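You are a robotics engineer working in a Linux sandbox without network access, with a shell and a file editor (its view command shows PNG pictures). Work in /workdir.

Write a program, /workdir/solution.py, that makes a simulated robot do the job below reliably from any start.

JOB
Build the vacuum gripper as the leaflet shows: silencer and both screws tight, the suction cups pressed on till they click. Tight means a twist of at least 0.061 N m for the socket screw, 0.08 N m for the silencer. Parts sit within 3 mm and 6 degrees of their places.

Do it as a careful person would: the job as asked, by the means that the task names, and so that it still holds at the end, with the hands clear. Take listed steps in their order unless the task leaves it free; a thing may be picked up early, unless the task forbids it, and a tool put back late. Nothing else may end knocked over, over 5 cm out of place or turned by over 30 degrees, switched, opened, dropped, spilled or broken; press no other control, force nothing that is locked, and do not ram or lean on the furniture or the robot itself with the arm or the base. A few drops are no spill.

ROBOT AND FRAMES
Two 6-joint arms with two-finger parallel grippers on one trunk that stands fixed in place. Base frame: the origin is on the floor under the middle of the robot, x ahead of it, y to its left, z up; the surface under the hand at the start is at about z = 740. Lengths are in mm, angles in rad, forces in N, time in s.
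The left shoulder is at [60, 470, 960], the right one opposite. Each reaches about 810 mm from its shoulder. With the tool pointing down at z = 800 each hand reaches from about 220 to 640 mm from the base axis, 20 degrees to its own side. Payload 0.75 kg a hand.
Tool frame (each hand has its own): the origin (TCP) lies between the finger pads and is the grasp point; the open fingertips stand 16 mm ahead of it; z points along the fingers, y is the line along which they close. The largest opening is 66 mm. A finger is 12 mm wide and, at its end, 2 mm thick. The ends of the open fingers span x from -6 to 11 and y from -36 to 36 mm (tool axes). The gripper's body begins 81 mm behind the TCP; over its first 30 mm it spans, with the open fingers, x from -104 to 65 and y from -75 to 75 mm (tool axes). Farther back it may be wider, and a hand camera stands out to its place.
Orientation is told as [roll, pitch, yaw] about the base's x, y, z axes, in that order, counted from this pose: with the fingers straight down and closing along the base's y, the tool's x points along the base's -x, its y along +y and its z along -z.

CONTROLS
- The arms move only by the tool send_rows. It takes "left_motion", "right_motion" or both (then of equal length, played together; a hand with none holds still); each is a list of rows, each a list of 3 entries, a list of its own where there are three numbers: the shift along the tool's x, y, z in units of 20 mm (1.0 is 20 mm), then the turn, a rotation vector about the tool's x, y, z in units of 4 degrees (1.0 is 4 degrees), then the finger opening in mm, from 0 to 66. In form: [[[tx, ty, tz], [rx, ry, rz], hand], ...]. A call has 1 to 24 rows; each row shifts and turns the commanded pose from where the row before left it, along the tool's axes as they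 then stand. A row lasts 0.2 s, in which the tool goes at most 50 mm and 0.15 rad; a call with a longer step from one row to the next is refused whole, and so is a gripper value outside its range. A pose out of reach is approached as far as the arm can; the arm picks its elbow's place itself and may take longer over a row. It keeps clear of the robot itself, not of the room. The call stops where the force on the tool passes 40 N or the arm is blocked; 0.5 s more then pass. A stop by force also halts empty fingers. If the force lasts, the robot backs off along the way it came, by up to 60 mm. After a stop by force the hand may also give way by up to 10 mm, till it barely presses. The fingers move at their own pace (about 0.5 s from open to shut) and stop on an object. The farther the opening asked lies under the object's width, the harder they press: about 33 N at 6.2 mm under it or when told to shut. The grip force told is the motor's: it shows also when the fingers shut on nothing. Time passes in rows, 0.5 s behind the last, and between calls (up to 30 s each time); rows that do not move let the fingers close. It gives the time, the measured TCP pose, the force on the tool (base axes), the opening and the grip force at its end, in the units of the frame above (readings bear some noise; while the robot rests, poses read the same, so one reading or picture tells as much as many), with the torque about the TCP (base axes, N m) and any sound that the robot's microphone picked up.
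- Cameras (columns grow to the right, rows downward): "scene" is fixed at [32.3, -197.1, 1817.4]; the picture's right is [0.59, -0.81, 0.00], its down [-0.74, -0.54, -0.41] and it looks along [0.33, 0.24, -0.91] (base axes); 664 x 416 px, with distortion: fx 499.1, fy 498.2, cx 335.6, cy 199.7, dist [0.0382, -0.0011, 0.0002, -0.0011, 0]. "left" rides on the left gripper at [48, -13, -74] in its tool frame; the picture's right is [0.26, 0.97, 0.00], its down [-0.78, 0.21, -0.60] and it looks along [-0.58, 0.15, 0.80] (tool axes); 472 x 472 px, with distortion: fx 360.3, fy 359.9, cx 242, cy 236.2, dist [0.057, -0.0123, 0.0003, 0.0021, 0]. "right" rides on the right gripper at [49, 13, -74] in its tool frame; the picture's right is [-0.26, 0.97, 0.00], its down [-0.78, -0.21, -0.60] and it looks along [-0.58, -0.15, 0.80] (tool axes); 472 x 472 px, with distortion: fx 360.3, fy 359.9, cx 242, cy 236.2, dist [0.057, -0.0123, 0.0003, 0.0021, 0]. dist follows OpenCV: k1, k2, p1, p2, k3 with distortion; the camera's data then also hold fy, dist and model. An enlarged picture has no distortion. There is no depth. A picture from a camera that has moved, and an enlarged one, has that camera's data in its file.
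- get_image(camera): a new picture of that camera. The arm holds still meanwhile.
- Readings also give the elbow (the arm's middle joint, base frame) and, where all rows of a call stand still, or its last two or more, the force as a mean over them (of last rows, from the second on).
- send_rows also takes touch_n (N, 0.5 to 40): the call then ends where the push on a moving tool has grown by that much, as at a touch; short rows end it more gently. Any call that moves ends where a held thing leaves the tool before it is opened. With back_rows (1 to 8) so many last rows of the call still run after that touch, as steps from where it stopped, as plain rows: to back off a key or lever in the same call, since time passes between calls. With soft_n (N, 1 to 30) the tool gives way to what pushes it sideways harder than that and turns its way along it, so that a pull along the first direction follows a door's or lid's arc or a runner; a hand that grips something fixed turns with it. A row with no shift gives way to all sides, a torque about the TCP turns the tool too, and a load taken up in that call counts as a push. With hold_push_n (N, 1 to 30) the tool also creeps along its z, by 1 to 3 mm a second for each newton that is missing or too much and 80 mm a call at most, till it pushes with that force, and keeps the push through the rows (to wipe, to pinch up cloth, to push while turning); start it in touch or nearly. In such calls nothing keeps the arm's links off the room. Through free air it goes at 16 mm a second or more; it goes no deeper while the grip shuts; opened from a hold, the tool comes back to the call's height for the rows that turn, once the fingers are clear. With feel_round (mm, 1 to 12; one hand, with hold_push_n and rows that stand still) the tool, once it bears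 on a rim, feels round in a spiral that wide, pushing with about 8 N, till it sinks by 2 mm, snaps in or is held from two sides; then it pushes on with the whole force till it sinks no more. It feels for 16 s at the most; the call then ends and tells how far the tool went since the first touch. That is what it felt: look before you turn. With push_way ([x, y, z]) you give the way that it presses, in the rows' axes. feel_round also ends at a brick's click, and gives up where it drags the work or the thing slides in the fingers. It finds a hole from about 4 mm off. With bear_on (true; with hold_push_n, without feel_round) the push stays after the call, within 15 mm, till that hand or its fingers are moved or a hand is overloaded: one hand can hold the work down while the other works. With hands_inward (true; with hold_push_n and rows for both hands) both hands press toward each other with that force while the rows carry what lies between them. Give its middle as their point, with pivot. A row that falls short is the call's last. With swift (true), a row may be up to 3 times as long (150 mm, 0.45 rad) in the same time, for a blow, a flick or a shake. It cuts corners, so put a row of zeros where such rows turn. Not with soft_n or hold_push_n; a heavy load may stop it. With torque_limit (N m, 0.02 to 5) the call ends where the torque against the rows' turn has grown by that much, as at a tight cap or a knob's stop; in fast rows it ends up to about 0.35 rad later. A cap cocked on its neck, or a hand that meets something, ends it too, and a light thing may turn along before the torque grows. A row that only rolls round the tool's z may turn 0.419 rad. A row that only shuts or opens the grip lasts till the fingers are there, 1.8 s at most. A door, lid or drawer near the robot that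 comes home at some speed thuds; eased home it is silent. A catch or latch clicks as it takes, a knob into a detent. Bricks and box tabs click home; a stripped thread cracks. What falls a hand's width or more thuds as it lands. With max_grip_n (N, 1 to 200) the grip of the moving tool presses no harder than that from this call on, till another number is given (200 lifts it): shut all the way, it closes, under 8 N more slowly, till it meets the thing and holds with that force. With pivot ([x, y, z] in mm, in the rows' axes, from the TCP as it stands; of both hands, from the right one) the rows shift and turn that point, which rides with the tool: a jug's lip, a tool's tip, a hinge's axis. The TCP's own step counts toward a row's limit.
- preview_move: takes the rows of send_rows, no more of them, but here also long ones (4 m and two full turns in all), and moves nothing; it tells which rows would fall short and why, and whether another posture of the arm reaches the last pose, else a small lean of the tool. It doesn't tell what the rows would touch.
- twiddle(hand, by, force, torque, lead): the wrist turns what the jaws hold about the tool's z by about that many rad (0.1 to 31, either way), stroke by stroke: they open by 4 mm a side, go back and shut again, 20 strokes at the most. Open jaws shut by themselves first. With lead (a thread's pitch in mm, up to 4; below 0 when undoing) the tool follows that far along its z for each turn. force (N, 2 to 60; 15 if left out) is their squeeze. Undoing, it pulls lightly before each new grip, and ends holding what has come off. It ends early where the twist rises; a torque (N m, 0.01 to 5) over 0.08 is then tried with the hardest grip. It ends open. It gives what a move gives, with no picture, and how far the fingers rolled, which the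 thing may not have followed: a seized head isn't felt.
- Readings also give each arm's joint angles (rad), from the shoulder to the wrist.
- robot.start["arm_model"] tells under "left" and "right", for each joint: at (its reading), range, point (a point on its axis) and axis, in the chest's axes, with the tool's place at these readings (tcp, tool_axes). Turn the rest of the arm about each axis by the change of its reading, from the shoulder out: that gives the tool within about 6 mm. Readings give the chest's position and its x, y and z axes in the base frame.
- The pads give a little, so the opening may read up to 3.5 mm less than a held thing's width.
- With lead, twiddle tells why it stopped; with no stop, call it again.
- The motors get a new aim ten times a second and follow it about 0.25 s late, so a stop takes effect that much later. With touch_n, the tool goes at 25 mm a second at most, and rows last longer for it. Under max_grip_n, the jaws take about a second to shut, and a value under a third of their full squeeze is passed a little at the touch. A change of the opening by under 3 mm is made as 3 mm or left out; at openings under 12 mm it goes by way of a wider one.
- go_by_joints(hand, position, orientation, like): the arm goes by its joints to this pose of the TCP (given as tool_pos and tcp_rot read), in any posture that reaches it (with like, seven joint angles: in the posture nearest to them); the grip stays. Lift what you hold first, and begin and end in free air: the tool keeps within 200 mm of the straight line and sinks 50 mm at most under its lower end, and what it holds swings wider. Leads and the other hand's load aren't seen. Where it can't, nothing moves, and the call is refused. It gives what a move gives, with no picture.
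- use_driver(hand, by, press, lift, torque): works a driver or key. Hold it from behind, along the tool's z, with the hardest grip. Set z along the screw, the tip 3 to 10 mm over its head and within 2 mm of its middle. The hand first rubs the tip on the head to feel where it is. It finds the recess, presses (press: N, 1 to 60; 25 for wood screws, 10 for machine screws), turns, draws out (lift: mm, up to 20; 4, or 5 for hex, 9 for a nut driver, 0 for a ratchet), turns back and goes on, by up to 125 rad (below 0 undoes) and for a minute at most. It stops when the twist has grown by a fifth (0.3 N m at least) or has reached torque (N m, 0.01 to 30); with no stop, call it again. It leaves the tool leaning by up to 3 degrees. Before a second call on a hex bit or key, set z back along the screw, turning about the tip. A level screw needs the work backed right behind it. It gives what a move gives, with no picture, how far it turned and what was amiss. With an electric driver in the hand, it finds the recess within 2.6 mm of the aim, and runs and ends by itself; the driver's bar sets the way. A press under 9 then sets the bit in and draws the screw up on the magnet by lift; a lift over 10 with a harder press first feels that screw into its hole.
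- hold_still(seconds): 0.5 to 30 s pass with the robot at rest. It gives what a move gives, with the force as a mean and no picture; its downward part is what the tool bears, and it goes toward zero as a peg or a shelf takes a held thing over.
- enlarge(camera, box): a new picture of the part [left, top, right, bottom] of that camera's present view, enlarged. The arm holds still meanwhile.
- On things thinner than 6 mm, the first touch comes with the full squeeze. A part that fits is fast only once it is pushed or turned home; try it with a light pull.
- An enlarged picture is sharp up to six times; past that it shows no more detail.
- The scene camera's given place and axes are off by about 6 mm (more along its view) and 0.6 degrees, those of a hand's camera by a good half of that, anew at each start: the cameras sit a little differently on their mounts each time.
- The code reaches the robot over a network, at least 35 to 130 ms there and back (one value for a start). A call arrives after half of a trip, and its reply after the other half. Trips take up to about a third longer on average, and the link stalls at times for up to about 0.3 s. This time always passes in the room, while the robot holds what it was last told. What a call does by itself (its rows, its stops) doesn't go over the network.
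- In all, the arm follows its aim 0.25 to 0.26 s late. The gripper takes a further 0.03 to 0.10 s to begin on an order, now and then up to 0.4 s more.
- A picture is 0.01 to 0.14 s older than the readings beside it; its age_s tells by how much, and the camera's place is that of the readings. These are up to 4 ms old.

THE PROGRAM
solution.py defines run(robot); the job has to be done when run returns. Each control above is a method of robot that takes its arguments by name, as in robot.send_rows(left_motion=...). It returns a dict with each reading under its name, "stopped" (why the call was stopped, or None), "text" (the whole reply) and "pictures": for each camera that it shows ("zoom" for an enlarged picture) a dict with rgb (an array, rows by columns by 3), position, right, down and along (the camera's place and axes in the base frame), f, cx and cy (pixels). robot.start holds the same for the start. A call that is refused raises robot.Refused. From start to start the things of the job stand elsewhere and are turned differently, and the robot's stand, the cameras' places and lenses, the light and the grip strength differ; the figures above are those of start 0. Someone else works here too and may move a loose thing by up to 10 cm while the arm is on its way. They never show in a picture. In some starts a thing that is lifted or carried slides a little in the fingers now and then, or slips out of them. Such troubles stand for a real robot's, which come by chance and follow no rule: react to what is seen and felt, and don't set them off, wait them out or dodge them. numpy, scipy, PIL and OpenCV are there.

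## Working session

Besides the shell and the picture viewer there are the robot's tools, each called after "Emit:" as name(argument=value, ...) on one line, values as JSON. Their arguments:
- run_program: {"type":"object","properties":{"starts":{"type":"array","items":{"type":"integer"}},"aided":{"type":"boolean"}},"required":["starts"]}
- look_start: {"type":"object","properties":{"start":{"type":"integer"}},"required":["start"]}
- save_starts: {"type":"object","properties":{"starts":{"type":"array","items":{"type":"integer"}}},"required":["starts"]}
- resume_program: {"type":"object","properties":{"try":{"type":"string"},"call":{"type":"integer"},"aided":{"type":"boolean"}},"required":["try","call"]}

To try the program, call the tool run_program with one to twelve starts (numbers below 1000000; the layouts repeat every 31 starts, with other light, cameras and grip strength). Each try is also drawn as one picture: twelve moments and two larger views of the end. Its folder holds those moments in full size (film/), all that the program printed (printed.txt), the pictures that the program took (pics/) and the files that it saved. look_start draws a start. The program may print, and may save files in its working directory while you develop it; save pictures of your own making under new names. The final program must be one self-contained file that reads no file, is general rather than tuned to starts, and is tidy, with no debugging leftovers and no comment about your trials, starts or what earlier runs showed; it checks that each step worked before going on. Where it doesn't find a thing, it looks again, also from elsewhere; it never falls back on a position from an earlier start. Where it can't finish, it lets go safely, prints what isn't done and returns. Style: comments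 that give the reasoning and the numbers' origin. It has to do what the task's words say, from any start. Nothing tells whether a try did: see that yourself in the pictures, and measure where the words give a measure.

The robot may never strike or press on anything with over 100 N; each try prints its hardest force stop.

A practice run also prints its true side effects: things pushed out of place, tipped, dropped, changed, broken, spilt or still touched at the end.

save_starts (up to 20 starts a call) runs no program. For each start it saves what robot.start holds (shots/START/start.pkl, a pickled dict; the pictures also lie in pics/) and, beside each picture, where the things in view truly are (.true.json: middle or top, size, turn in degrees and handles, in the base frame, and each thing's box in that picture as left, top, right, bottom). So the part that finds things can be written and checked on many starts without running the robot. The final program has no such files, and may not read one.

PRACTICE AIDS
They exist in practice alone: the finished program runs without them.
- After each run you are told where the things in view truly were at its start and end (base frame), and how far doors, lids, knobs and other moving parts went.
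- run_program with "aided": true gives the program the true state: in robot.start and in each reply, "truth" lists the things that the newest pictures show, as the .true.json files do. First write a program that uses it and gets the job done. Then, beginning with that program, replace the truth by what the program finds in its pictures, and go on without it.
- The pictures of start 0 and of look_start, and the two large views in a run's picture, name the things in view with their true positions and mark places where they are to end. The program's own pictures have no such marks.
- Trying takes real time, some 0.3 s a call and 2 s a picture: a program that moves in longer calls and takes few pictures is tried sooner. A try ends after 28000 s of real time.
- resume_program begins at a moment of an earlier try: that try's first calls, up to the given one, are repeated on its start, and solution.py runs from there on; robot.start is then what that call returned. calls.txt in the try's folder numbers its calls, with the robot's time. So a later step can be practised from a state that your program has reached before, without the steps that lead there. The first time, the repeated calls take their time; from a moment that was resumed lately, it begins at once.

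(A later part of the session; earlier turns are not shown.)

```bash
cd /workdir && cat src/30_vision.py src/35_body.py
```

```text
# ---------------------------------------------------------------------------------------------
# Pictures, and fitting known shapes to their edges
# ---------------------------------------------------------------------------------------------

TIP = 16.0          # the fingertips stand this far ahead of the TCP
TIP_X = (-1.7, 8.3)  # a fingertip's edge; its middle lies beside the tool's axis
FLARE = 0.376       # a finger widens by this much to each side for each mm from its tip
SPLAY = 0.105       # and its inner face falls back by this much


def finger_corners(opening, side):
    """The corners of a hull around one finger, in the tool's axes."""
    corners = []
    for z, spread, inner, outer in ((TIP, 0, 0, 1), (-42, 22, 5, 24), (-53, 27, 5, 25),
                                    (-60, 25, 5, 25), (-74, 17, 6, 25)):
        corners += [(x, side * (opening / 2 + y), z)
                    for x in (TIP_X[0] - spread, TIP_X[1] + spread) for y in (inner, outer)]
    return np.array(corners)


class View:
    """An undistorted picture from a hand, with the readings that place its camera."""

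    def __init__(self, picture, arm):
        self.arm, self.reading, self.opening = arm, arm.reading, arm.opening
        self.raw = picture["rgb"]
        self.f, self.centre = picture["f"], np.array([picture["cx"], picture["cy"]])
        self.size = np.array(self.raw.shape[1::-1])
        fingers = [self.pixels(apply(inverse(arm.mount), finger_corners(self.opening, side)))
                   for side in (1, -1)]
        self.fingers = self.filled(fingers)
        trace_view(self)  #DEV

    @property
    def tool(self):
        return forward(self.arm.hand, self.reading + self.arm.offsets)

    @property
    def camera(self):
        return self.tool @ self.arm.mount

    def colours(self, blur=0.8):
        """The red, green and blue planes without the camera's colour cast."""
        rgb = cv2.GaussianBlur(self.raw.astype(np.float32), (0, 0), blur)
        return np.moveaxis(rgb * self.arm.white_balance, 2, 0)

    def masks(self):
        """Which pixels have the colour of which material. Ratios of the planes ignore the shade."""
        red, green, blue = self.colours() + 1
        r, b = np.log(red / green), np.log(blue / green)
        masks = {"mat": (abs(r + 0.27) < 0.1) & (abs(b + 0.17) < 0.1),
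                 "wood": (abs(r - 0.09) < 0.1) & (abs(b + 0.38) < 0.15),
                 "white": (abs(r + 0.04) < 0.1) & (abs(b + 0.11) < 0.09) & (green > 55),
                 "grey": (abs(r + 0.06) < 0.1) & (abs(b) < 0.1),
                 "brass": (abs(r - 0.17) < 0.28) & (b < -0.62),
                 "orange": (r > 0.55) & (r + b < -0.05),
                 "red": (r > 0.5) & (r + b > 0.1),
                 "blue": (r < -0.2) & (b > 0.15)}
        lit = (red + green > 45) & ~self.fingers
        return {name: mask & lit for name, mask in masks.items()}

    def pixels(self, in_camera):
        return self.centre + self.f * in_camera[..., :2] / np.maximum(in_camera[..., 2:], 1.0)

    def project(self, points):
        return self.pixels(apply(inverse(self.camera), points))

    def on_level(self, pixels, z):
        """Where the rays through these pixels meet the height z."""
        camera = self.camera
        slopes = (np.asarray(pixels, float) - self.centre) / self.f
        rays = np.concatenate([slopes, np.ones_like(slopes[..., :1])], -1) @ camera[:3, :3].T
        return camera[:3, 3] + rays * (z - camera[2, 3]) / np.minimum(rays[..., 2:], -1e-3)

    def filled(self, hulls):
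        """A mask of the convex hulls of some sets of pixels."""
        mask = np.zeros(self.raw.shape[:2], np.uint8)
        for pixels in hulls:
            hull = cv2.convexHull(np.round(np.clip(pixels, -4000, 4000) * 8).astype(np.int32))
            cv2.fillConvexPoly(mask, hull, 1, shift=3)
        return mask > 0

    def at(self, plane, pixels):
        column, row = np.moveaxis(np.clip(np.round(pixels), 0, self.size - 1).astype(int), -1, 0)
        return plane[row, column]

    def shows(self, pixels, hidden=None):
        inside = ((pixels > 2) & (pixels < self.size - 3)).all(-1)
        return inside & ~self.at(self.fingers if hidden is None else hidden, pixels)


def grown(mask, by):
    size = 2 * int(round(by)) + 1
    disc = cv2.getStructuringElement(cv2.MORPH_ELLIPSE, (size, size))
    return cv2.dilate(mask.astype(np.uint8), disc) > 0


# An outline is an array of samples along a thing's edges. Each holds a point, the edge's direction
# there, and the direction in which the thing's colour ends.

def straight_edge(a, b, outward, count):
    a, b = np.array(a, float), np.array(b, float)
    return np.array([[a + (b - a) * (i + 0.5) / count, unit(b - a), outward] for i in range(count)])


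def round_edge(middle, radius, count, hole=False):
    angles = np.arange(count) * 2 * np.pi / count
    out = np.c_[np.cos(angles), np.sin(angles), np.zeros(count)]
    return np.stack([np.array(middle) + radius * out, np.cross(UP, out), -out if hole else out], 1)


def outline_in(view, outline, to_camera):
    """An outline's pixels, and its outward normals in the picture."""
    points = outline[:, 0]
    pixels, along, outward = (view.pixels(apply(to_camera, points + 0.1 * step))
                              for step in (0, outline[:, 1], outline[:, 2]))
    normals = unit((along - pixels)[:, ::-1] * [1, -1])
    return pixels, normals * np.sign((normals * (outward - pixels)).sum(1, keepdims=True))


def steepest_fall(plane, pixels, normals, reach):
    """For each pixel, where within reach along its normal the plane falls most, and how steeply."""
    steps = np.arange(-reach - 1, reach + 1.01, 0.5)
    spots = pixels[:, None] + steps[:, None] * normals[:, None]
    values = ndimage.map_coordinates(plane, [spots[..., 1], spots[..., 0]], order=1, mode="nearest")
    fall = values[:, :-2] - values[:, 2:]
    best = np.clip(fall.argmax(1), 1, fall.shape[1] - 2)
    before, peak, after = (fall[np.arange(len(fall)), best + i] for i in (-1, 0, 1))
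    # A parabola through the three samples at the peak places the edge between samples.
    offset = steps[best + 1] + 0.25 * (before - after) / np.minimum(before - 2 * peak + after, -1e-6)
    is_peak = (peak >= before) & (peak >= after)
    return pixels + np.where(is_peak, offset, 0)[:, None] * normals, peak * is_peak


class Fit:
    """The parameters that best lay a thing's outlines on the edges in one or more pictures.

    sights(x) lists for each picture (view, plane, hidden, the thing's pose in the camera's axes);
    the plane is brighter on the thing than beside it. outline(pose) gives the edges seen at that
    pose. spread says how far from 0 each parameter is likely to be. The edges are sought within
    each of the reaches (mm at the thing) in turn.
    """

    def __init__(self, sights, outline, spread, reaches, start=None, faintest=3.0):
        spread = np.array(spread, float)
        self.x = np.zeros(len(spread)) if start is None else np.array(start, float)
        for reach in reaches:
            found, expected = [], 0
            for view, plane, hidden, pose in sights(self.x):
                edges = outline(pose)
                pixels, normals = outline_in(view, edges, pose)
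                in_pixels = max(reach * view.f / length(apply(pose, edges[:, 0].mean(0))), 1.5)
                spots, fall = steepest_fall(plane, pixels, normals, round(2 * in_pixels) / 2)
                shown = view.shows(pixels, hidden)
                good = shown & view.shows(spots, hidden) & (fall > faintest)
                found.append((edges[good, 0], spots[good], normals[good] / (in_pixels / 3)))
                expected += shown.sum()
            weights = 1.0
            for _ in range(4):
                misses = self.misses(sights, found, self.x)
                weights = 1 / (1 + misses**2)  # edges of other things soon count for nothing
                slopes = np.array([self.misses(sights, found, self.x + step) - misses
                                   for step in np.diag(spread) * 1e-4]).T * 1e4
                normal = slopes.T * weights @ slopes + np.eye(len(spread))
                self.x -= spread * np.linalg.solve(normal, slopes.T * weights @ misses + self.x / spread)
        self.count = int((weights > 0.4).sum())
        self.share = self.count / max(expected, 1)
        self.covariance = np.linalg.inv(normal) * np.outer(spread, spread)
        trace_fit(self, sights, outline)  #DEV

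    @staticmethod
    def misses(sights, found, x):
        return np.concatenate([((view.pixels(apply(pose, points)) - spots) * normals).sum(1)
                               for (view, _, _, pose), (points, spots, normals)
                               in zip(sights(x), found)])


def best_shift(view, plane, hidden, outline, to_camera, reach, cap):
    """The pose shifted across the line of sight to where the outline meets the most contrast."""
    pixels, normals = outline_in(view, outline, to_camera)
    mm_per_pixel = apply(to_camera, outline[:, 0].mean(0))[2] / view.f
    steps = np.linspace(-reach, reach, 33) / mm_per_pixel
    shifts = np.stack(np.meshgrid(steps, steps), -1).reshape(-1, 1, 2)
    gap = max(steps[1] - steps[0], 1.5) * normals
    inner, outer = pixels + shifts - gap, pixels + shifts + gap
    contrast = np.clip(view.at(plane, inner) - view.at(plane, outer), -cap, cap)
    score = (contrast * (view.shows(inner, hidden) & view.shows(outer, hidden))).sum(1)
    return shifted(to_camera, np.r_[shifts[score.argmax(), 0] * mm_per_pixel, 0])


def fingertips_in_camera(views):
    """Where the point between the fingertips lies in the camera's axes.

    The views must be whole pictures with open fingers. In the brightest of them, pixel by pixel,
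    only the fingers are still dark.
    """
    view = views[0]
    plane = -np.clip(np.max([v.colours().mean(0) for v in views], 0), 45, 130)
    edges = []
    for side in (1, -1):
        y = view.opening / 2 - 0.1

        def flank(x, y, x_slope, y_slope, outward):
            ends = [(x + x_slope * d, side * (y + y_slope * d), TIP - d) for d in (2, 24)]
            return straight_edge(*ends, outward, 14)

        edges += [straight_edge((TIP_X[0] + 1, side * y, TIP), (TIP_X[1] - 1, side * y, TIP), UP, 8),
                  flank(TIP_X[0], y, -FLARE, SPLAY, (-1, 0, 0)),
                  flank(TIP_X[1], y + 0.9, 0.21, 0.3, (1, 0, 1))]
    edges = np.concatenate(edges)
    nothing = np.zeros_like(view.fingers)
    start = best_shift(view, plane, nothing, edges, inverse(view.arm.given_mount), 10, 25)
    fit = Fit(lambda x: [(view, plane, nothing, shifted(start, x))], lambda _: edges,
              [4, 4, 4], (3, 2, 1, 0.5))
    return apply(shifted(start, fit.x), (0, 0, TIP)) if fit.share > 0.6 else None


# ---------------------------------------------------------------------------------------------
# The body, and calibrating the arms on it. Its axes: origin in the middle of its top, x toward
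# the black ejector, z up. Sizes here and below were measured on the parts.
# ---------------------------------------------------------------------------------------------

TABLE = 740.0
BODY_TOP = TABLE + 61.5
BODY_HALF = (72.0, 52.0)
STEM_HOLES = np.array([(52, 34, 0), (-52, 34, 0), (52, -34, 0), (-52, -34, 0)], float)
SCREW_HOLES = np.array([(24, 0, 3), (-24, 0, 3)], float)  # the tops of the two bosses
PORT = np.array([112.0, 0.0, -10.0])                      # the silencer's thread in the ejector


def rectangle_edges(half_x, half_y, z=0.0, spacing=3.5):
    edges = []
    for s in (1, -1):
        edges += [straight_edge((-half_x, s * half_y, z), (half_x, s * half_y, z), (0, s, 0),
                                int(2 * half_x / spacing)),
                  straight_edge((s * half_x, -half_y, z), (s * half_x, half_y, z), (s, 0, 0),
                                int(2 * half_y / spacing))]
    return edges


BODY_EDGES = np.concatenate(rectangle_edges(*BODY_HALF)
                            + [round_edge(hole, 6.0, 24, hole=True) for hole in STEM_HOLES]
                            + [round_edge(hole, 2.35, 12, hole=True) for hole in SCREW_HOLES])


def blueness(view):
    red, green, blue = view.colours()
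    return blue - (red + green) / 2


def fit_body(view, guess, reaches, spread=(15, 0.1), hidden=None):
    """The fit of the body's top in a picture, and the body's pose in the camera's axes."""
    plane, start = blueness(view), inverse(view.camera) @ guess
    hidden = grown(view.fingers if hidden is None else view.fingers | hidden, 3)
    fit = Fit(lambda x: [(view, plane, hidden, nudged(start, x))], lambda _: BODY_EDGES,
              np.repeat(spread, 3), reaches)
    return fit, nudged(start, fit.x)


def spot_body(view):
    """Find the body with no idea of where it is: a blue top of its size, with its holes."""
    red, green, blue = view.colours(1.2)
    is_blue = (blue > 1.5 * red + 8) & (blue > 1.15 * green)
    count, labels, stats, _ = cv2.connectedComponentsWithStats(is_blue.astype(np.uint8))
    for label in 1 + np.argsort(-stats[1:count, cv2.CC_STAT_AREA])[:2]:
        patch = labels == label
        top = patch & (blue > 0.72 * np.percentile(blue[patch], 70))  # its sides lie in the shade
        if top.sum() < 2000:
            continue
        spots = view.on_level(np.argwhere(top)[:, ::-1], BODY_TOP)
        middle, sides, degrees = cv2.minAreaRect(spots[:, :2].astype(np.float32))
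        if not (115 < max(sides) < 180 and 80 < min(sides) < 135):
            continue
        for quarter in ((0, 1) if sides[0] > sides[1] else (1, 0)):
            guess = frame(about_z(np.radians(degrees + 90 * quarter)), (*middle, BODY_TOP))
            fit, pose = fit_body(view, guess, (9, 9, 6, 4, 2, 1))
            if fit.share > 0.75 and fit.count > 170:
                return fit, pose
    return None


class Calibration:
    """Finds the body's place, and each arm's joint offsets and camera mount, from sightings.

    The readings are off by an angle at each joint that stays the same through a run. Every
    picture of the fixed body tells the camera's true pose, so a few of them give these angles.
    """

    # The likely sizes of the six joint offsets, of the mount's shift and of its turn.
    SPREAD = np.array([0.02, 0.012, 0.012, 0.06, 0.04, 0.06, 3, 3, 3, 0.004, 0.004, 0.004])

    def __init__(self, arms, body):
        self.arms, self.body = arms, body
        self.x = np.r_[body[:2, 3], bearing(body[:3, 0]), np.zeros(12 * len(arms))]
        self.sightings, self.fingertips = [], {}

    def add(self, view, fit, in_camera):
        # The top looks the same after half a turn.
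        if (view.camera @ in_camera)[:3, 0] @ self.body[:3, 0] < 0:
            in_camera = in_camera @ frame(about_z(np.pi))
        # However sharp the edges, lens and arm are only known to about two parts in a thousand.
        floor = np.diag(np.repeat([0.002 * length(in_camera[:3, 3]), 0.002], 3) ** 2)
        weight = np.linalg.cholesky(np.linalg.inv(fit.covariance + floor)).T
        self.sightings.append((view.arm, view.reading, inverse(in_camera), weight))

    def adopt(self, x):
        self.body = frame(about_z(x[2]), (x[0], x[1], BODY_TOP))
        for arm, own in zip(self.arms, x[3:].reshape(-1, 12) * self.SPREAD):
            arm.offsets, arm.mount = own[:6], nudged(arm.given_mount, own[6:])

    def misses(self, x):
        self.adopt(x)
        misses = [x[3:]]
        for arm, reading, camera_in_body, weight in self.sightings:
            camera = forward(arm.hand, reading + arm.offsets) @ arm.mount
            error = camera_in_body @ inverse(camera) @ self.body
            small_turn = (error[2, 1], error[0, 2], error[1, 0])
            misses.append(weight @ np.r_[error[:3, 3], small_turn])
        for arm, seen in self.fingertips.items():
            misses.append((apply(inverse(arm.mount), (0, 0, TIP)) - seen) / (0.3, 0.3, 0.5))
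        return np.concatenate(misses)

    def solve(self):
        self.x = least_squares(self.misses, self.x, loss="soft_l1", f_scale=3.0, x_scale="jac",
                               max_nfev=25, ftol=1e-4).x
        self.adopt(self.x)
        trace_calibration(self)  #DEV
```

```bash
cd /workdir && cat src/40_parts.py src/45_bench.py
```

```text
# ---------------------------------------------------------------------------------------------
# The things on the bench. Each has its origin in the middle of its underside, and z up; for a
# part that is the end that goes in first.
# ---------------------------------------------------------------------------------------------


def box(x, y, half_x, half_y, bottom, top):
    """A solid: its middle, its half sizes, and the radius that is added to it in plan."""
    return x, y, (bottom + top) / 2, half_x, half_y, (top - bottom) / 2, 0.0


def cylinder(x, y, radius, bottom, top):
    return *box(x, y, 0, 0, bottom, top)[:6], radius


class Kind:
    """A kind of thing: its colour, and the solids that the hands must keep clear of."""

    def __init__(self, name, colour, solids):
        self.name, self.colour, self.solids = name, colour, np.array(solids, float)
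        self.height = (self.solids[:, 2] + self.solids[:, 5]).max()

    def hulls(self):
        """Sets of points whose convex hulls make up the thing."""
        corners = np.array(list(itertools.product((1, -1), repeat=3)))
        return [(solid[:3] + corners[:, None] * solid[3:6]
                 + round_edge((0, 0, 0), solid[6], 12)[:, 0]).reshape(-1, 3) for solid in self.solids]


class Turned(Kind):
    """A kind of round part.

    profile lists (height, radius) of what has the part's colour; rests, the tilts in degrees at
    which it can lie; mix, the shares of red, green and blue in which it outshines its background.
    """

    def __init__(self, name, colour, solids, profile, rests, mix=None, ceiling=255):
        super().__init__(name, colour, solids)
        self.profile, self.rests = np.array(profile, float), np.radians(rests)
        self.mix, self.ceiling = np.array(mix, np.float32), ceiling
        self.rings = np.array([round_edge((0, 0, z), r, 16)[:, 0] for z, r in self.profile])

    def hulls(self):
        return np.concatenate([self.rings[:-1], self.rings[1:]], 1)

    def resting(self, tilt, yaw, middle, floor):
        """The part's pose on a level floor, with its middle above the given one."""
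        turn = about_z(yaw) @ about_y(tilt)
        place = middle[:2] - turn[:2, 2] * self.height / 2
        return frame(turn, (*place, floor - min(0, *self.profile @ (np.cos(tilt), -np.sin(tilt)))))

    def plane(self, view):
        return np.minimum(np.tensordot(self.mix, view.colours(), 1), self.ceiling)

    def radius_at(self, z):
        return np.interp(z, *self.profile.T, left=-1, right=-1)

    def outline(self, in_camera):
        """The silhouette: those rims and flanks that the camera's rays only graze."""
        eye = inverse(in_camera)[:3, 3]
        closed = np.r_[self.profile[:1] * (1, 0), self.profile, self.profile[-1:] * (1, 0)]
        sides = unit(np.diff(closed, axis=0))
        edges = []
        for (z, r), (rise, widening) in zip(self.profile, sides[:-1] + sides[1:]):
            rim = round_edge((0, 0, z), r, int(5 * r) + 12)
            rim[:, 2] = rim[:, 2] * rise - UP * widening
            edges.append(rim)
        for (z0, r0), (z1, r1) in zip(self.profile, self.profile[1:]):
            grazing = (r0 - (r1 - r0) / max(z1 - z0, 1e-6) * (z0 - eye[2])) / max(length(eye[:2]), 1e-6)
            if z1 - z0 > 2 and abs(grazing) < 1:
                for side in (1, -1):
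                    out = about_z(bearing(eye) + side * np.arccos(grazing))[:, 0]
                    edges.append(straight_edge(out * r0 + UP * z0, out * r1 + UP * z1, out,
                                               int((z1 - z0) * length(unit(eye)[:2])) + 1))
        edges = np.concatenate(edges)
        steps = np.linspace(-1, 1, 60)
        on_rays = edges[:, :1] + unit(edges[:, :1] - eye) * (45 * steps * abs(steps))[:, None]
        depth = self.radius_at(on_rays[..., 2]) - np.linalg.norm(on_rays[..., :2], axis=2)
        return edges[depth.max(1) < 0.03]


class Steel(Turned):
    """A shiny part has no colour of its own; it only differs from its background."""

    def plane(self, view):
        colours = view.colours()
        background = np.median(colours[:, ~view.fingers], 1)
        return np.minimum(np.linalg.norm(colours - background[:, None, None], axis=0), self.ceiling)


class Plate(Kind):
    """A kind of flat thing, known by the edges of its top."""

    def __init__(self, name, colour, solids, edges, plane):
        super().__init__(name, colour, solids)
        self.edges, self.plane = edges, plane

    def outline(self, _):
        return self.edges


def keeper_edges(z=8):
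    """The keeper is H-shaped: two crossbars, joined by a spine along x."""
    edges = []
    for s in (1, -1):
        edges += [straight_edge((s * 65, -47, z), (s * 65, 47, z), (s, 0, 0), 30),
                  straight_edge((-39, s * 15, z), (39, s * 15, z), (0, s, 0), 26),
                  round_edge((s * 24, 0, z), 2.9, 14, hole=True)]
        for t in (1, -1):
            edges += [straight_edge((s * 39, t * 47, z), (s * 65, t * 47, z), (0, t, 0), 9),
                      straight_edge((s * 39, t * 15, z), (s * 39, t * 47, z), (-s, 0, 0), 10),
                      round_edge((s * 52, t * 34, z), 6.75, 24, hole=True)]
    return np.concatenate(edges)


STEM = Turned("stem", "brass", [cylinder(0, 0, 6.25, 0, 52), cylinder(0, 0, 9.5, 16, 18.6)],
              [(0, 4.8), (1, 5.85), (16, 5.85), (16.01, 9.5), (18.6, 9.5), (18.61, 6.25),
               (42.7, 6.25), (44, 5), (44.01, 3.5), (50.7, 3.5), (52, 2.3)],
              rests=(0, 98), mix=(0.5, 0, -1), ceiling=5)
CUP = Turned("suction cup", "red", [cylinder(0, 0, 8.5, 0, 10), cylinder(0, 0, 15.5, 10, 28)],
             [(0, 8.5), (9, 8.5), (12.5, 14.45), (13.6, 14.45), (17, 10), (19.5, 14.45),
              (20.6, 14.45), (23.5, 10), (28, 16)], rests=(0, 87, 180), mix=(1, -1, 0))
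SILENCER = Turned("silencer", "white", [cylinder(0, 0, 4, 0, 6), cylinder(0, 0, 9.7, 6, 41)],
                  [(12.4, 9.5), (39, 9.5), (41, 7.5)], rests=(0, 90, 180), mix=(1, -0.7, 0))
SCREW = Steel("screw", "grey", [cylinder(0, 0, 2.5, 0, 33), cylinder(0, 0, 4.25, 33, 38)],
              [(0, 2), (0.5, 2.45), (33, 2.45), (33.01, 4.25), (38, 4.25)],
              rests=(87, 180), ceiling=50)
KEEPER = Plate("keeper", "grey",
               [box(0, 0, 39, 15, 0, 8), box(52, 0, 13, 47, 0, 8), box(-52, 0, 13, 47, 0, 8)],
               keeper_edges(), lambda view: view.colours()[0])
KEEPER_REST = Kind("keeper rest", None, [box(0, 0, 57, 22, 0, 12)])
# The plate, the flange that it stands on, the ejector and its hose fitting.
BODY = Plate("body", "blue", [box(0, 0, *BODY_HALF, -27, 0), cylinder(0, 0, 48, -62, -27),
                              box(100, 0, 28, 14, -32, -10), box(90, -23, 6, 10, -27, -15)],
             BODY_EDGES, blueness)
BOARDS = [Kind("peg board", "wood", [box(0, 0, 60, 60, 0, 8)]),
          Kind("stem board", "wood", [box(0, 0, 100, 30, 0, 22)]),
          Kind("silencer block", "wood", [box(0, 0, 22, 22, 0, 14)])]
SCREW_BLOCK = Kind("screw block", "grey", [box(0, 0, 65, 30, 0, 30)])
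HOLDERS = BOARDS + [KEEPER_REST, SCREW_BLOCK]
SCREWS_IN_BLOCK = [frame(place=(x, 0, 4)) for x in (-45, -12)]
DRIVER_IN_BLOCK = frame(place=(39, 0, 4))
DRIVER = Kind("hex driver", "orange", [cylinder(0, 0, 3, 26, 58), cylinder(0, 0, 17, 58, 126)])
# The leaflet's origin is in the middle of its lower edge, z runs up the sheet, x goes behind it.
LEAFLET = Kind("leaflet", "white", [box(20, 0, 20, 212, 0, 300)])
LEAFLET_LEAN = np.radians(27)


class Thing:
    def __init__(self, kind, pose):
        self.kind, self.pose = kind, pose

    @property
    def middle(self):
        return apply(self.pose, UP * self.kind.height / 2)

    def silhouette(self, view):
        to_camera = inverse(view.camera) @ self.pose
        hulls = [apply(to_camera, hull) for hull in self.kind.hulls()]
        return view.filled([view.pixels(hull) for hull in hulls if hull[:, 2].max() > 20])

    def distances(self, points):
        """How far each point lies outside the thing."""
        solids = self.kind.solids
        beyond = abs(apply(inverse(self.pose), points)[..., None, :] - solids[:, :3]) - solids[:, 3:6]
        x, y, z = np.moveaxis(beyond, -1, 0)
        return outside(outside(x, y) - solids[:, 6], z).min(-1)


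def outside(a, b):
    """The distance from a corner, given how far a point lies beyond each of its two faces."""
    return np.hypot(np.maximum(a, 0), np.maximum(b, 0)) + np.minimum(np.maximum(a, b), 0)


def fit_part(kind, views, placed, spread, reaches, covers=(), buried=-1.0):
    """The fit of a part that lies still while it is pictured, and its pose, which is placed(x).

    covers are things in front of it; up to the height buried it sticks in a hole.
    """
    seen = []
    for view in views:
        hidden = np.any([view.fingers] + [thing.silhouette(view) for thing in covers], 0)
        seen.append((view, kind.plane(view), grown(hidden, 3), inverse(view.camera)))

    def sights(x):
        pose = placed(x)
        return [(view, plane, mask, to_camera @ pose) for view, plane, mask, to_camera in seen]

    fit = Fit(sights, lambda pose: edges_above(kind.outline(pose), buried), spread, reaches)
    return fit, placed(fit.x)


def edges_above(outline, z):
    return outline[outline[:, 0, 2] > z]


def fit_resting(part, views, reaches, spread=(5, 5, 0.1), buried=-1.0):
    """Correct the place and yaw of a part that rests on something level, and return the fit."""
    start, middle = shifted(part.pose, -part.middle), part.middle
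    has_yaw = part.kind is KEEPER or abs(part.pose[2, 2]) < 0.9
    fit, part.pose = fit_part(part.kind, views, lambda x: frame(about_z(x[3]), middle + x[:3]) @ start,
                              (*spread, 0.2 if has_yaw else 1e-6), reaches, buried=buried)
    return fit


# ---------------------------------------------------------------------------------------------
# What lies where
# ---------------------------------------------------------------------------------------------

PARTS = {SILENCER: 1, STEM: 4, KEEPER: 1, SCREW: 2, CUP: 4}
CELL = 2.0  # the plan of the bench has cells of this size
PLAN = np.stack(np.meshgrid(np.arange(150, 860, CELL), np.arange(-700, 700, CELL), indexing="ij"), -1)


def plan_of(views, colour, z):
    """For each cell, from -1 to 1, how well the pictures agree on that colour at that height."""
    points = np.dstack([PLAN, np.full(PLAN.shape[:2], z)]).astype(np.float32)
    votes, weights = np.zeros(PLAN.shape[:2]), np.full(PLAN.shape[:2], 1e-3)
    for view in views:
        in_camera = apply(inverse(view.camera), points)
        pixels = view.pixels(in_camera).astype(np.float32)
        # Something tall in front tells nothing of what lies behind it, and near pictures count more.
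        telling = ~(view.fingers | view.masks["blue"] | view.masks["orange"])
        vote = cv2.remap(np.float32(telling * (2 * view.masks[colour] - 1)), pixels, None, cv2.INTER_NEAREST)
        weight = abs(vote) * (in_camera[..., 2] > 50) * (300**2 / (in_camera**2).sum(-1)) ** 2
        votes, weights = votes + vote * weight, weights + weight
    return np.float32(votes / weights)


def footprint(solids, yaw, grow=0.0):
    """A mask, in cells of the plan, of some boxes turned by yaw."""
    half = int((np.linalg.norm(abs(solids[:, :2]) + solids[:, 3:5], axis=1).max() + 16) / CELL)
    cells = CELL * np.moveaxis(np.mgrid[-half:half + 1, -half:half + 1], 0, -1) @ about_z(yaw)[:2, :2]
    beyond = (abs(cells[..., None, :] - solids[:, :2]) - solids[:, 3:5]).max(-1).min(-1)
    return np.float32(np.clip(0.5 + (grow - beyond) / CELL, 0, 1))


def find_shape(solids, within, around, yaws, z):
    """Where one plan best fills a shape while another surrounds it: a score up to 1, and the pose."""
    def best_at(yaw):
        shape = footprint(solids, yaw)
        rim = footprint(solids, yaw, 10) - shape
        score = (cv2.filter2D(within, -1, shape / shape.sum(), borderType=cv2.BORDER_CONSTANT)
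                 + cv2.filter2D(around, -1, rim / rim.sum(), borderType=cv2.BORDER_CONSTANT)) / 2
        return score.max(), yaw, score.argmax()

    rough = max(map(best_at, yaws))[1]
    score, yaw, cell = max(map(best_at, rough + (yaws[1] - yaws[0]) * np.linspace(-0.6, 0.6, 9)))
    return score, frame(about_z(yaw), (*PLAN.reshape(-1, 2)[cell], z))


def likeness(part, views):
    """How well a part's silhouette covers a patch of its colour, from 0 to 1.

    Bare ground in its place counts against it; any other colour may be something in front of it.
    """
    hits = total = 0.0
    for view in views:
        shape, colour = part.silhouette(view), view.masks[part.kind.colour]
        if (shape & ~view.fingers).any():
            ground = view.masks["mat"] | view.masks["wood"]
            beside = grown(shape, np.sqrt(shape.sum()) / 5) & ~shape
            hit, bare, stray = (mask.sum() / shape.sum() for mask in
                                (shape & colour, shape & ground, beside & colour))
            hits, total = hits + hit, total + hit + bare + stray + 0.2 * (1 - hit - bare)
    return hits / max(total, 1e-6)


def is_gone(thing, views):
    """Whether bare mat now shows where a round part was."""
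    if isinstance(thing.kind, Turned):
        for view in views:
            shape = thing.silhouette(view)
            if (shape & view.masks["mat"]).sum() > 0.6 * shape.sum() > 60:
                return True
    return False


class Bench:
    def __init__(self, body):
        self.body = Thing(BODY, body)
        self.fitted = []    # the parts on the body
        self.others = []    # loose parts, their holders and the leaflet
        self.mat = None     # the plan of where the bare mat was seen
        self.border = None  # a polygon just inside the mat's edge
        self.screws_in_block = {0, 1}
        self.waiting = []   # a screw that stands in the body only until it is taken up anew

    @property
    def things(self):
        return [self.body] + self.fitted + self.others

    def loose(self, kind):
        return [thing for thing in self.others if thing.kind is kind]

    def missing(self, kind):
        return PARTS[kind] - sum(thing.kind is kind for thing in self.things)

    def hole_in_block(self, part):
        return {i for block in self.loose(SCREW_BLOCK) for i, hole in enumerate(SCREWS_IN_BLOCK)
                if length((block.pose @ hole - part.pose)[:3, 3]) < 15}

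    def picked_up(self, part):
        self.others.remove(part)
        self.waiting = [thing for thing in self.waiting if thing is not part]
        self.screws_in_block -= self.hole_in_block(part)

    def put_down(self, part):
        self.others.append(part)
        self.waiting += [part] * bool(self.body.distances(part.pose[:3, 3]) < 0)
        self.screws_in_block |= self.hole_in_block(part)

    def floor_at(self, place):
        """The height of whatever a part at this place could stand on."""
        heights = np.arange(TABLE + 0.25, TABLE + 35, 0.5)
        column = np.c_[np.tile(place[:2], (len(heights), 1)), heights]
        holders = [thing for thing in self.others if thing.kind in HOLDERS]
        inside = np.any([thing.distances(column) < 0 for thing in holders] + [heights < 0], 0)
        return heights[inside].max(initial=TABLE - 0.25) + 0.25

    def map_out(self, views):
        """Find everything but the fitted parts afresh, in pictures that cover the bench."""
        self.others, self.mat = list(self.waiting), plan_of(views, "mat", TABLE)
        bare = cv2.erode(np.uint8(self.mat > 0.5), np.ones((15, 15), np.uint8)) > 0
        self.border = cv2.convexHull(np.float32(PLAN[bare]))

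        # The leaflet's lower edge is a long strip of paper, with the mat in front and at its ends.
        paper = plan_of(views, "white", TABLE)
        paper[PLAN[..., 0] < self.body.pose[0, 3]] = -1
        score, pose = find_shape(np.array([box(12, 0, 12, 210, 0, 0)]), paper, self.mat,
                                 np.linspace(-0.45, 0.45, 19), TABLE)
        log('leaflet', score)  #DEV
        if score > 0.15:
            self.others.append(Thing(LEAFLET, pose @ frame(about_y(LEAFLET_LEAN))))

        for kind in BOARDS:
            self.find_flat(kind, views, [TABLE])
        if block := self.find_flat(SCREW_BLOCK, views, [TABLE]):
            # The driver's handle tells which end of the block is which.
            ends = [block.pose @ frame(about_z(yaw)) for yaw in (0, np.pi)]
            block.pose = max(ends, key=lambda end: likeness(Thing(DRIVER, end @ DRIVER_IN_BLOCK), views))
            self.others.append(Thing(DRIVER, block.pose @ DRIVER_IN_BLOCK))
            self.others += [Thing(SCREW, block.pose @ SCREWS_IN_BLOCK[i]) for i in self.screws_in_block]
        if self.missing(KEEPER):
            keeper = self.find_flat(KEEPER, views, [TABLE + KEEPER_REST.height, TABLE])
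            if keeper and keeper.pose[2, 3] > TABLE:
                self.others.append(Thing(KEEPER_REST, raised(keeper.pose, -KEEPER_REST.height)))
        self.take_stock(views)

    def find_flat(self, kind, views, floors):
        """Find a flat-topped thing by its plan, among those cells that nothing else has taken."""
        level = np.dstack([PLAN, np.full(PLAN.shape[:2], TABLE + 4)])
        taken = np.any([thing.distances(level) < 0 for thing in self.things], 0)
        finds = []
        for floor in floors:
            plan = plan_of(views, kind.colour, floor + kind.height)
            plan[taken] = -1
            finds.append(find_shape(kind.solids, plan, -plan, np.arange(0, np.pi, np.pi / 24), floor))
        score, pose = max(finds, key=lambda find: find[0])
        log(kind.name, score)  #DEV
        if score < 0.55:
            return None
        self.others.append(Thing(kind, pose))
        return self.others[-1]

    def take_stock(self, views):
        """Forget round parts that are gone and find new ones; tell whether anything has changed."""
        before = list(self.others)
        self.others = [thing for thing in before if not is_gone(thing, views)]
        for kind in (CUP, STEM, SILENCER, SCREW):
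            finds = []
            for _, view, pixel in self.patches(kind, views) if self.missing(kind) > 0 else []:
                sure = [part for score, part in finds if score > 0.8]
                if len(sure) >= self.missing(kind):
                    break
                if not any(view.at(grown(part.silhouette(view), 3), pixel) for part in sure):
                    finds.append(self.recognise(kind, views, view, pixel))
                    log('  candidate', kind.name, finds[-1][1].middle, finds[-1][1].pose[2, 2], finds[-1][0])  #DEV
            for score, part in sorted(finds, key=lambda find: -find[0]):
                is_apart = all(thing.distances(part.middle) > 3 for thing in self.things
                               if thing.kind not in HOLDERS)
                if score > 0.6 and is_apart and self.missing(kind) > 0:
                    self.others.append(part)
        return self.others != before

    def patches(self, kind, views):
        """The middles of patches of a part's colour and size that no known thing accounts for."""
        found = []
        side_area = 2 * (2 * kind.solids[:, 5] * kind.solids[:, 6]).sum()
        for view in views:
            mask = view.masks[kind.colour].copy()
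            for thing in self.things:
                if thing.kind is kind or thing.kind in (LEAFLET, KEEPER, SCREW_BLOCK, DRIVER):
                    mask &= ~grown(thing.silhouette(view), 4)
            mask = cv2.morphologyEx(np.uint8(mask), cv2.MORPH_OPEN, np.ones((3, 3), np.uint8))
            _, _, stats, middles = cv2.connectedComponentsWithStats(mask)
            for size, pixel in zip(stats[1:, cv2.CC_STAT_AREA], middles[1:]):
                place = view.on_level(pixel, TABLE + 15)
                distance = length(place - view.camera[:3, 3])
                on_mat = cv2.pointPolygonTest(self.border, (place[0], place[1]), True) > -35
                if on_mat and distance < 600 and 0.2 < size * (distance / view.f) ** 2 / side_area < 2.5:
                    found.append((distance, view, pixel))
        return sorted(found, key=lambda patch: patch[0])

    def recognise(self, kind, views, view, pixel):
        """Try each way in which a part can rest at a pixel of one view: the best score and part."""
        place = view.on_level(pixel, TABLE + 15)
        views = [other for other in views if other.shows(other.project(place))]
        views = sorted(views, key=lambda other: length(other.camera[:3, 3] - place))[:4] or [view]
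        finds = []
        for tilt in kind.rests:
            parts = []
            for yaw in np.arange(0, 2 * np.pi, np.pi / 8) if np.sin(tilt) > 0.5 else [0]:
                part = Thing(kind, kind.resting(tilt, yaw, place, TABLE))
                for _ in range(2):
                    middle = view.on_level(pixel, part.middle[2])
                    part.pose = kind.resting(tilt, yaw, middle, self.floor_at(middle))
                parts.append(part)
            for part in sorted(parts, key=lambda part: -likeness(part, [view]))[:3]:
                fit = fit_resting(part, views, (8, 5, 3, 1.5))
                finds.append((likeness(part, views) * min(0.6 + fit.share, 1), part))
        return max(finds, key=lambda find: find[0])
```

```bash
cd /workdir && cat src/50_survey.py src/60_plan.py
```

```text
# ---------------------------------------------------------------------------------------------
# Looking over the bench
# ---------------------------------------------------------------------------------------------

# Radius from the shoulder, angle toward the bench's middle, and the tool's tilt. The upper half of
# each picture is free of the fingers; these halves cover the bench from 170 to 830 mm out.
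SURVEY = ((390, 1.15, 0.0), (410, 0.65, 0.0), (520, 0.8, 0.2), (520, 0.25, 0.2), (400, 0.05, 0.0),
          (260, -0.05, -0.3), (260, 0.55, -0.3), (280, 1.1, -0.3))
HIGH = 1050.0  # a TCP height at which the fingers pass over everything, the leaflet included


def polar_pose(hand, radius, inward, tilt, z=HIGH):
    heading = -SIDE[hand] * inward
    place = shoulder(hand) + about_z(heading) @ (radius, 0, 0)
    return frame(tool_turn(heading, tilt), (place[0], place[1], z))


def parked(hand):
    return polar_pose(hand, 300, 0.1, 0.0)


def facing(arm, eye, target):
    """The tool pose that has its camera at eye, and the target above the fingers in the picture."""
    sight = arm.mount[:3, :3] @ unit((0, -0.3, 1))  # in the tool's axes
    way = unit(target - eye)
    tilt = np.arccos(min(-way[2] / np.hypot(sight[0], sight[2]), 1)) - np.arctan2(-sight[0], sight[2])
    turn = tool_turn(bearing(way) - bearing(tool_turn(0, tilt) @ sight), tilt)
    return frame(turn, eye - turn @ arm.mount[:3, 3])


def calibration_poses(arm, body):
    """Poses that show the body from unlike postures, so that the joints' offsets come apart."""
    target, base = body[:3, 3], shoulder(arm.hand)
    away = (target - base)[:2]
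    for around, short, z in ((0.42, 170, 1000), (0.12, 290, 985), (-0.36, 170, 1000),
                             (-0.2, 100, 1080), (0.1, 110, 1010)):
        radius = np.clip(length(away) - short, 230, 470)
        eye = base + about_z(bearing(away) + SIDE[arm.hand] * around) @ (radius, 0, 0)
        yield facing(arm, np.array([max(eye[0], 190), eye[1], z]), target)


def survey(arm, aside=0.0):
    views = []
    for radius, inward, tilt in SURVEY:
        arm.swing([polar_pose(arm.hand, radius, inward + aside, tilt)])
        views.append(arm.look())
    return views


def balance_on_table(arm, views):
    """Take out the camera's colour cast: the green mat, which fills the pictures, is the reference."""
    upper = np.concatenate([view.raw[:140:4, ::4].reshape(-1, 3) for view in views]) + 1.0
    ratios = np.log(upper / upper[:, 1:2])
    greenish = ratios[ratios[:, 0] + ratios[:, 2] < -0.2]
    arm.white_balance = (np.array([0.76, 1.0, 0.84]) / np.exp(np.median(greenish, 0))).astype(np.float32)


def calibrate(arms, views):
    found = [(view, *seen) for view in views if (seen := spot_body(view))]
    if not found:
        raise Trouble("the blue body is nowhere to be seen")
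    view, _, in_camera = max(found, key=lambda item: item[1].count / length(item[2][:3, 3]))
    # The ejector is the dark end.
    shade = 0.0
    for seer, _, pose in found:
        ends = seer.pixels(apply(pose, [[(s * x, 0, -10) for x in range(90, 126, 5)] for s in (1, -1)]))
        if seer.shows(ends).all():
            same = np.sign((seer.camera @ pose)[:3, 0] @ (view.camera @ in_camera)[:3, 0])
            shade += same * np.subtract(*np.median(seer.at(seer.colours()[1], ends), 1))
    body = view.camera @ in_camera
    yaw = bearing(body[:3, 0]) + np.pi * (shade > 0)
    middle = view.on_level(view.pixels(in_camera[:3, 3]), BODY_TOP)
    calibration = Calibration(arms, frame(about_z(yaw), middle))
    for sighting in found:
        calibration.add(*sighting)
    for arm in arms:
        tips = fingertips_in_camera([view for view in views if view.arm is arm])
        if tips is not None:
            calibration.fingertips[arm] = tips
    calibration.solve()
    for arm in arms:
        for pose in calibration_poses(arm, calibration.body):
            arm.swing([pose])
            known = any(sighting[0] is arm for sighting in calibration.sightings)
            view = arm.look(calibration.body[:3, 3], 125 if known else 170)
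            if seen := spot_body(view):
                calibration.add(view, *seen)
                if not known:
                    calibration.solve()
            log('cal view', seen and (seen[0].count, seen[0].share))  #DEV
            views.append(view)
        arm.swing([parked(arm.hand)], rest=0)
    calibration.solve()
    return calibration


# ---------------------------------------------------------------------------------------------
# Choosing an arm and a grasp. The body stands at the edge of both arms' reach, so the hand often
# has to lean; some parts must be set down on the way and taken up anew.
# ---------------------------------------------------------------------------------------------

PAD_X = sum(TIP_X) / 2  # the middle of the fingers
STAND_OFF = 45.0        # how far the hand stands back from a part, and how far it lifts one
FULL_STRETCH = 586.0    # beyond this the elbow is too straight for fine moves
RELAY_COST = 4.0
# The robot's platform and shoulders, with the margin that the robot itself keeps from them.
TRUNK = Kind("trunk", None, [box(0, 0, 186, 700, 0, 833)]
             + [cylinder(*shoulder(hand)[:2], radius, 0, top) for hand in SIDE
                for radius, top in ((108, 900), (90, 1000))])


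def lattice(xs, ys, zs, spacing=18):
    axes = [np.linspace(low, high, int((high - low) / spacing) + 2) for low, high in (xs, ys, zs)]
    return list(itertools.product(*axes))


@functools.lru_cache(None)
def hand_points(opening):
    """Points all over the hand, in the tool's axes: fingers, rail, both cameras, wrist."""
    points = (lattice((-30, 18), (-75, 75), (-95, -78)) + lattice((47, 64), (-21, 21), (-91, -75))
              + lattice((-105, -55), (-24, 24), (-140, -98), 30)
              + lattice((-25, 25), (-25, 25), (-225, -115), 30))
    for up in (0, 4, 9, 15, 22, 30, 39, 48, 58, 69, 85):
        d = min(up, 69)
        for flare, y in ((FLARE, SPLAY * d), (0.21, 0.9 + 0.3 * d)):
            xs = np.linspace(TIP_X[0] - flare * d, TIP_X[1] + flare * d, int(flare * d / 5) + 2)
            points += [(x, side * (opening / 2 + y), TIP - up) for x in xs for side in (1, -1)]
    return np.array(points)


def backed(tool, by=STAND_OFF):
    return shifted(tool, -by * tool[:3, 2])


class Grasp:
    """A way to hold a part: a spot of it lies between the fingers, depth behind their tips."""

    def __init__(self, spot, depth, heading, tilt, width, cost=0.0):
        turn = tool_turn(heading, tilt)
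        self.tool = frame(turn, spot - turn @ (PAD_X, 0, TIP - depth))  # in the part's axes
        self.width, self.opening = width, width + 16
        self.cost = cost + 1.5 * tilt**2

    def is_firm(self, arm):
        """Whether the opening is that of the part; pads and rubber give a little."""
        return 0.6 * self.width < arm.opening < self.width + 3


def keeper_grasps():
    """By the spine, or less firmly by a crossbar; the fingertips stay above its underside."""
    grasps = []
    for tilt in TILTS:
        z = 1.5 + 5 * abs(np.sin(tilt))
        grasps += [Grasp((12 * np.sin(tilt), 0, z), 0, 0, tilt, 30)]
        grasps += [Grasp((x, -24 * np.sign(tilt + 0.01), z), 0, np.pi / 2, tilt, 26, cost=2.0)
                   for x in (52, -52)]
    return [grasp for grasp in grasps if Thing(KEEPER, inverse(grasp.tool)).distances(
        hand_points(grasp.opening)).min() > 2]


TILTS = np.radians(np.arange(-48, 73, 8))
GRASPS = {
    SILENCER: [Grasp(UP * 28, depth, 0, tilt, 19, cost) for tilt in TILTS
               for depth, cost in ((8, 0), (4, 2))],
    STEM: [Grasp(UP * 31, depth, 0, tilt, 12.5, cost) for tilt in TILTS
           for depth, cost in ((8, 0), (3.5, 2))],
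    SCREW: [Grasp(UP * 35.5, depth, 0, tilt, 8.5, cost) for tilt in TILTS
            for depth, cost in ((4.5, 0), (0, 6))],
    CUP: [Grasp(UP * 17, 9, 0, tilt, 30) for tilt in TILTS],
    KEEPER: keeper_grasps(),
}


def posture_cost(hand, tool, limit=FULL_STRETCH):
    """Grows as the arm nears its full stretch or its wrist gets straight; endless out of reach."""
    reach = stretch(hand, tool)
    if not 170 < reach < limit:
        return np.inf
    q = backward(hand, tool)
    if (q < JOINT_LOW).any() or (q > JOINT_HIGH).any():
        return np.inf
    return (max(reach - 545, 0) / 35) ** 2 + (max(0.65 - q[4], 0) / 0.25) ** 2 + 0.2 * q[3]**2 + 0.04 * q[5]**2


def gaps(arm, tool, points, things):
    """The least distance of some points, in the tool's axes, from the table and from each thing."""
    # Far from the fingertips the hand's place is less sure.
    doubt = 0.03 * np.maximum(np.linalg.norm(points, axis=1) - 30, 0)
    points = apply(tool, points)
    # The robot keeps clear of itself by its readings, which are off.
    as_read = tool @ inverse(forward(arm.hand, backward(arm.hand, tool) - arm.offsets))
    things = things + [Thing(TRUNK, as_read), Thing(TRUNK, frame(place=(-15, 0, -15)))]
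    near = [thing for thing in things if thing.distances(points[::17]).min() < 70]
    return np.array([(points[:, 2] - TABLE - doubt).min()]
                    + [(thing.distances(points) - doubt).min() for thing in near])


def best_reach(arm, grasp, part, things):
    """The cost and tool pose of the best turn of a grasp about the part's axis."""
    spins = np.arange(0, 2 * np.pi, np.pi if part.kind is KEEPER else np.pi / 16)
    tools = [part.pose @ frame(about_z(spin)) @ grasp.tool for spin in spins]
    best = np.inf, None
    for cost, tool in sorted(((posture_cost(arm.hand, tool), tool) for tool in tools
                              if abs(tool[2, 1]) < 0.15 and tool[2, 2] < 0), key=lambda way: way[0]):
        if cost >= best[0]:
            break
        if any(np.isinf(posture_cost(arm.hand, pose, FULL_STRETCH + 8))
               for pose in (backed(tool), raised(tool, STAND_OFF))):
            continue
        # The hand comes and goes along its fingers, and lifts and lowers the part straight up.
        points = hand_points(grasp.opening)
        swept = np.concatenate([points + way for way in
                                (0, -20 * UP, -STAND_OFF * UP, 20 * tool[2, :3], STAND_OFF * tool[2, :3])])
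        clear = gaps(arm, tool, swept, things)
        if clear.min() > 0.3:
            cost += (1.5 * np.maximum(1 - clear / 14, 0) ** 2 + np.maximum(1 - clear / 4, 0)).sum()
            best = min(best, (cost, tool), key=lambda way: way[0])
    return best


class Station:
    """A place that a part is taken from or brought to, with each arm's best use of each grasp."""

    def __init__(self, arms, part, things):
        self.part = part
        self.holds = list(itertools.product(arms, GRASPS[part.kind]))
        things = [thing for thing in things if thing is not part]
        costs, self.tools = zip(*(best_reach(arm, grasp, part, things) for arm, grasp in self.holds))
        self.costs = np.array(costs) + [grasp.cost / 2 for _, grasp in self.holds]


class Move:
    """The cheapest way to carry a part between two stations in one grasp."""

    def __init__(self, source, goal):
        best = (source.costs + goal.costs).argmin()
        self.cost = source.costs[best] + goal.costs[best]
        self.arm, self.grasp = source.holds[best]
        self.part, self.pick = source.part, source.tools[best]
        self.goal, self.put = goal.part, goal.tools[best]

    def turn_back(self):
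        self.goal, self.put = self.part, self.pick


def free_places(bench, radius, count):
    """Places on the bare mat with room around them, the nearest to the body first."""
    room = CELL * ndimage.distance_transform_edt(np.pad(bench.mat > 0, 1))[1:-1:10, 1:-1:10]
    places = np.c_[PLAN[::10, ::10][room > radius], np.full((room > radius).sum(), TABLE + 4)]
    places = places[np.min([thing.distances(places) for thing in bench.things], 0) > radius + 12]
    chosen = []
    for place in sorted(places, key=lambda place: length(place[:2] - bench.body.pose[:2, 3] * (0.8, 0.5))):
        if place[0] > 250 and len(chosen) < count and all(length(place - other) > 55 for other in chosen):
            chosen.append(place)
    return chosen


def resting_places(bench, part, count):
    """The part as it might be set down on the mat. An upside-down one is laid on its side first."""
    kind = part.kind
    if kind is KEEPER:
        poses = [frame(about_z(yaw), (*place[:2], TABLE)) for place in free_places(bench, 70, count)
                 for yaw in np.arange(0, np.pi, np.pi / 6)]
    elif part.pose[2, 2] < -0.7:
        poses = [kind.resting(kind.rests[-2], yaw, place, TABLE) for place in free_places(bench, 45, 3)
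                 for yaw in np.arange(0, 2 * np.pi, np.pi / 4)]
    else:
        poses = [kind.resting(0, 0, place, TABLE) for place in free_places(bench, 30, count)]
    return [Thing(kind, pose) for pose in poses]


def next_move(arms, bench, seats):
    """The move that brings a loose part to one of these free seats, or on its way there."""
    sources = [Station(arms, part, bench.things) for part in bench.loose(seats[0].kind)]
    if not sources:
        raise Trouble(f"no {seats[0].kind.name} is to be seen")
    goals = [Station(arms, seat, [thing for thing in bench.things if length(thing.middle - seat.middle) > 5])
             for seat in seats]
    direct = [[Move(source, goal) for goal in goals] for source in sources]
    pairs = zip(*linear_sum_assignment([[min(move.cost, 20) for move in row] for row in direct]))
    # The hardest seat comes first, while the fewest parts are in the way.
    for i, j in sorted(pairs, key=lambda pair: -goals[pair[1]].costs.min()):
        source, goal, move = sources[i], goals[j], direct[i][j]
        cost, least = move.cost, source.costs.min() + goal.costs.min() + RELAY_COST
        if cost > least + 3:
            # A screw cannot stand on the mat, but it can wait in the other screw's hole.
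            stops = ([Thing(SCREW, seat.pose) for seat in seats if seat is not goal.part]
                     if goal.part.kind is SCREW else resting_places(bench, source.part, 10))
            for stop in stops:
                relay = Station(arms, stop, [thing for thing in bench.things if thing is not source.part])
                first, second = Move(source, relay), Move(relay, goal)
                if first.cost + second.cost + RELAY_COST < cost:
                    cost, move = first.cost + second.cost + RELAY_COST, first
                if cost < least + 3:
                    break
        if np.isfinite(cost):
            trace_move(move, cost, seats)  #DEV
            return move
    raise Trouble(f"there is no way to bring a {seats[0].kind.name} to its place")
```

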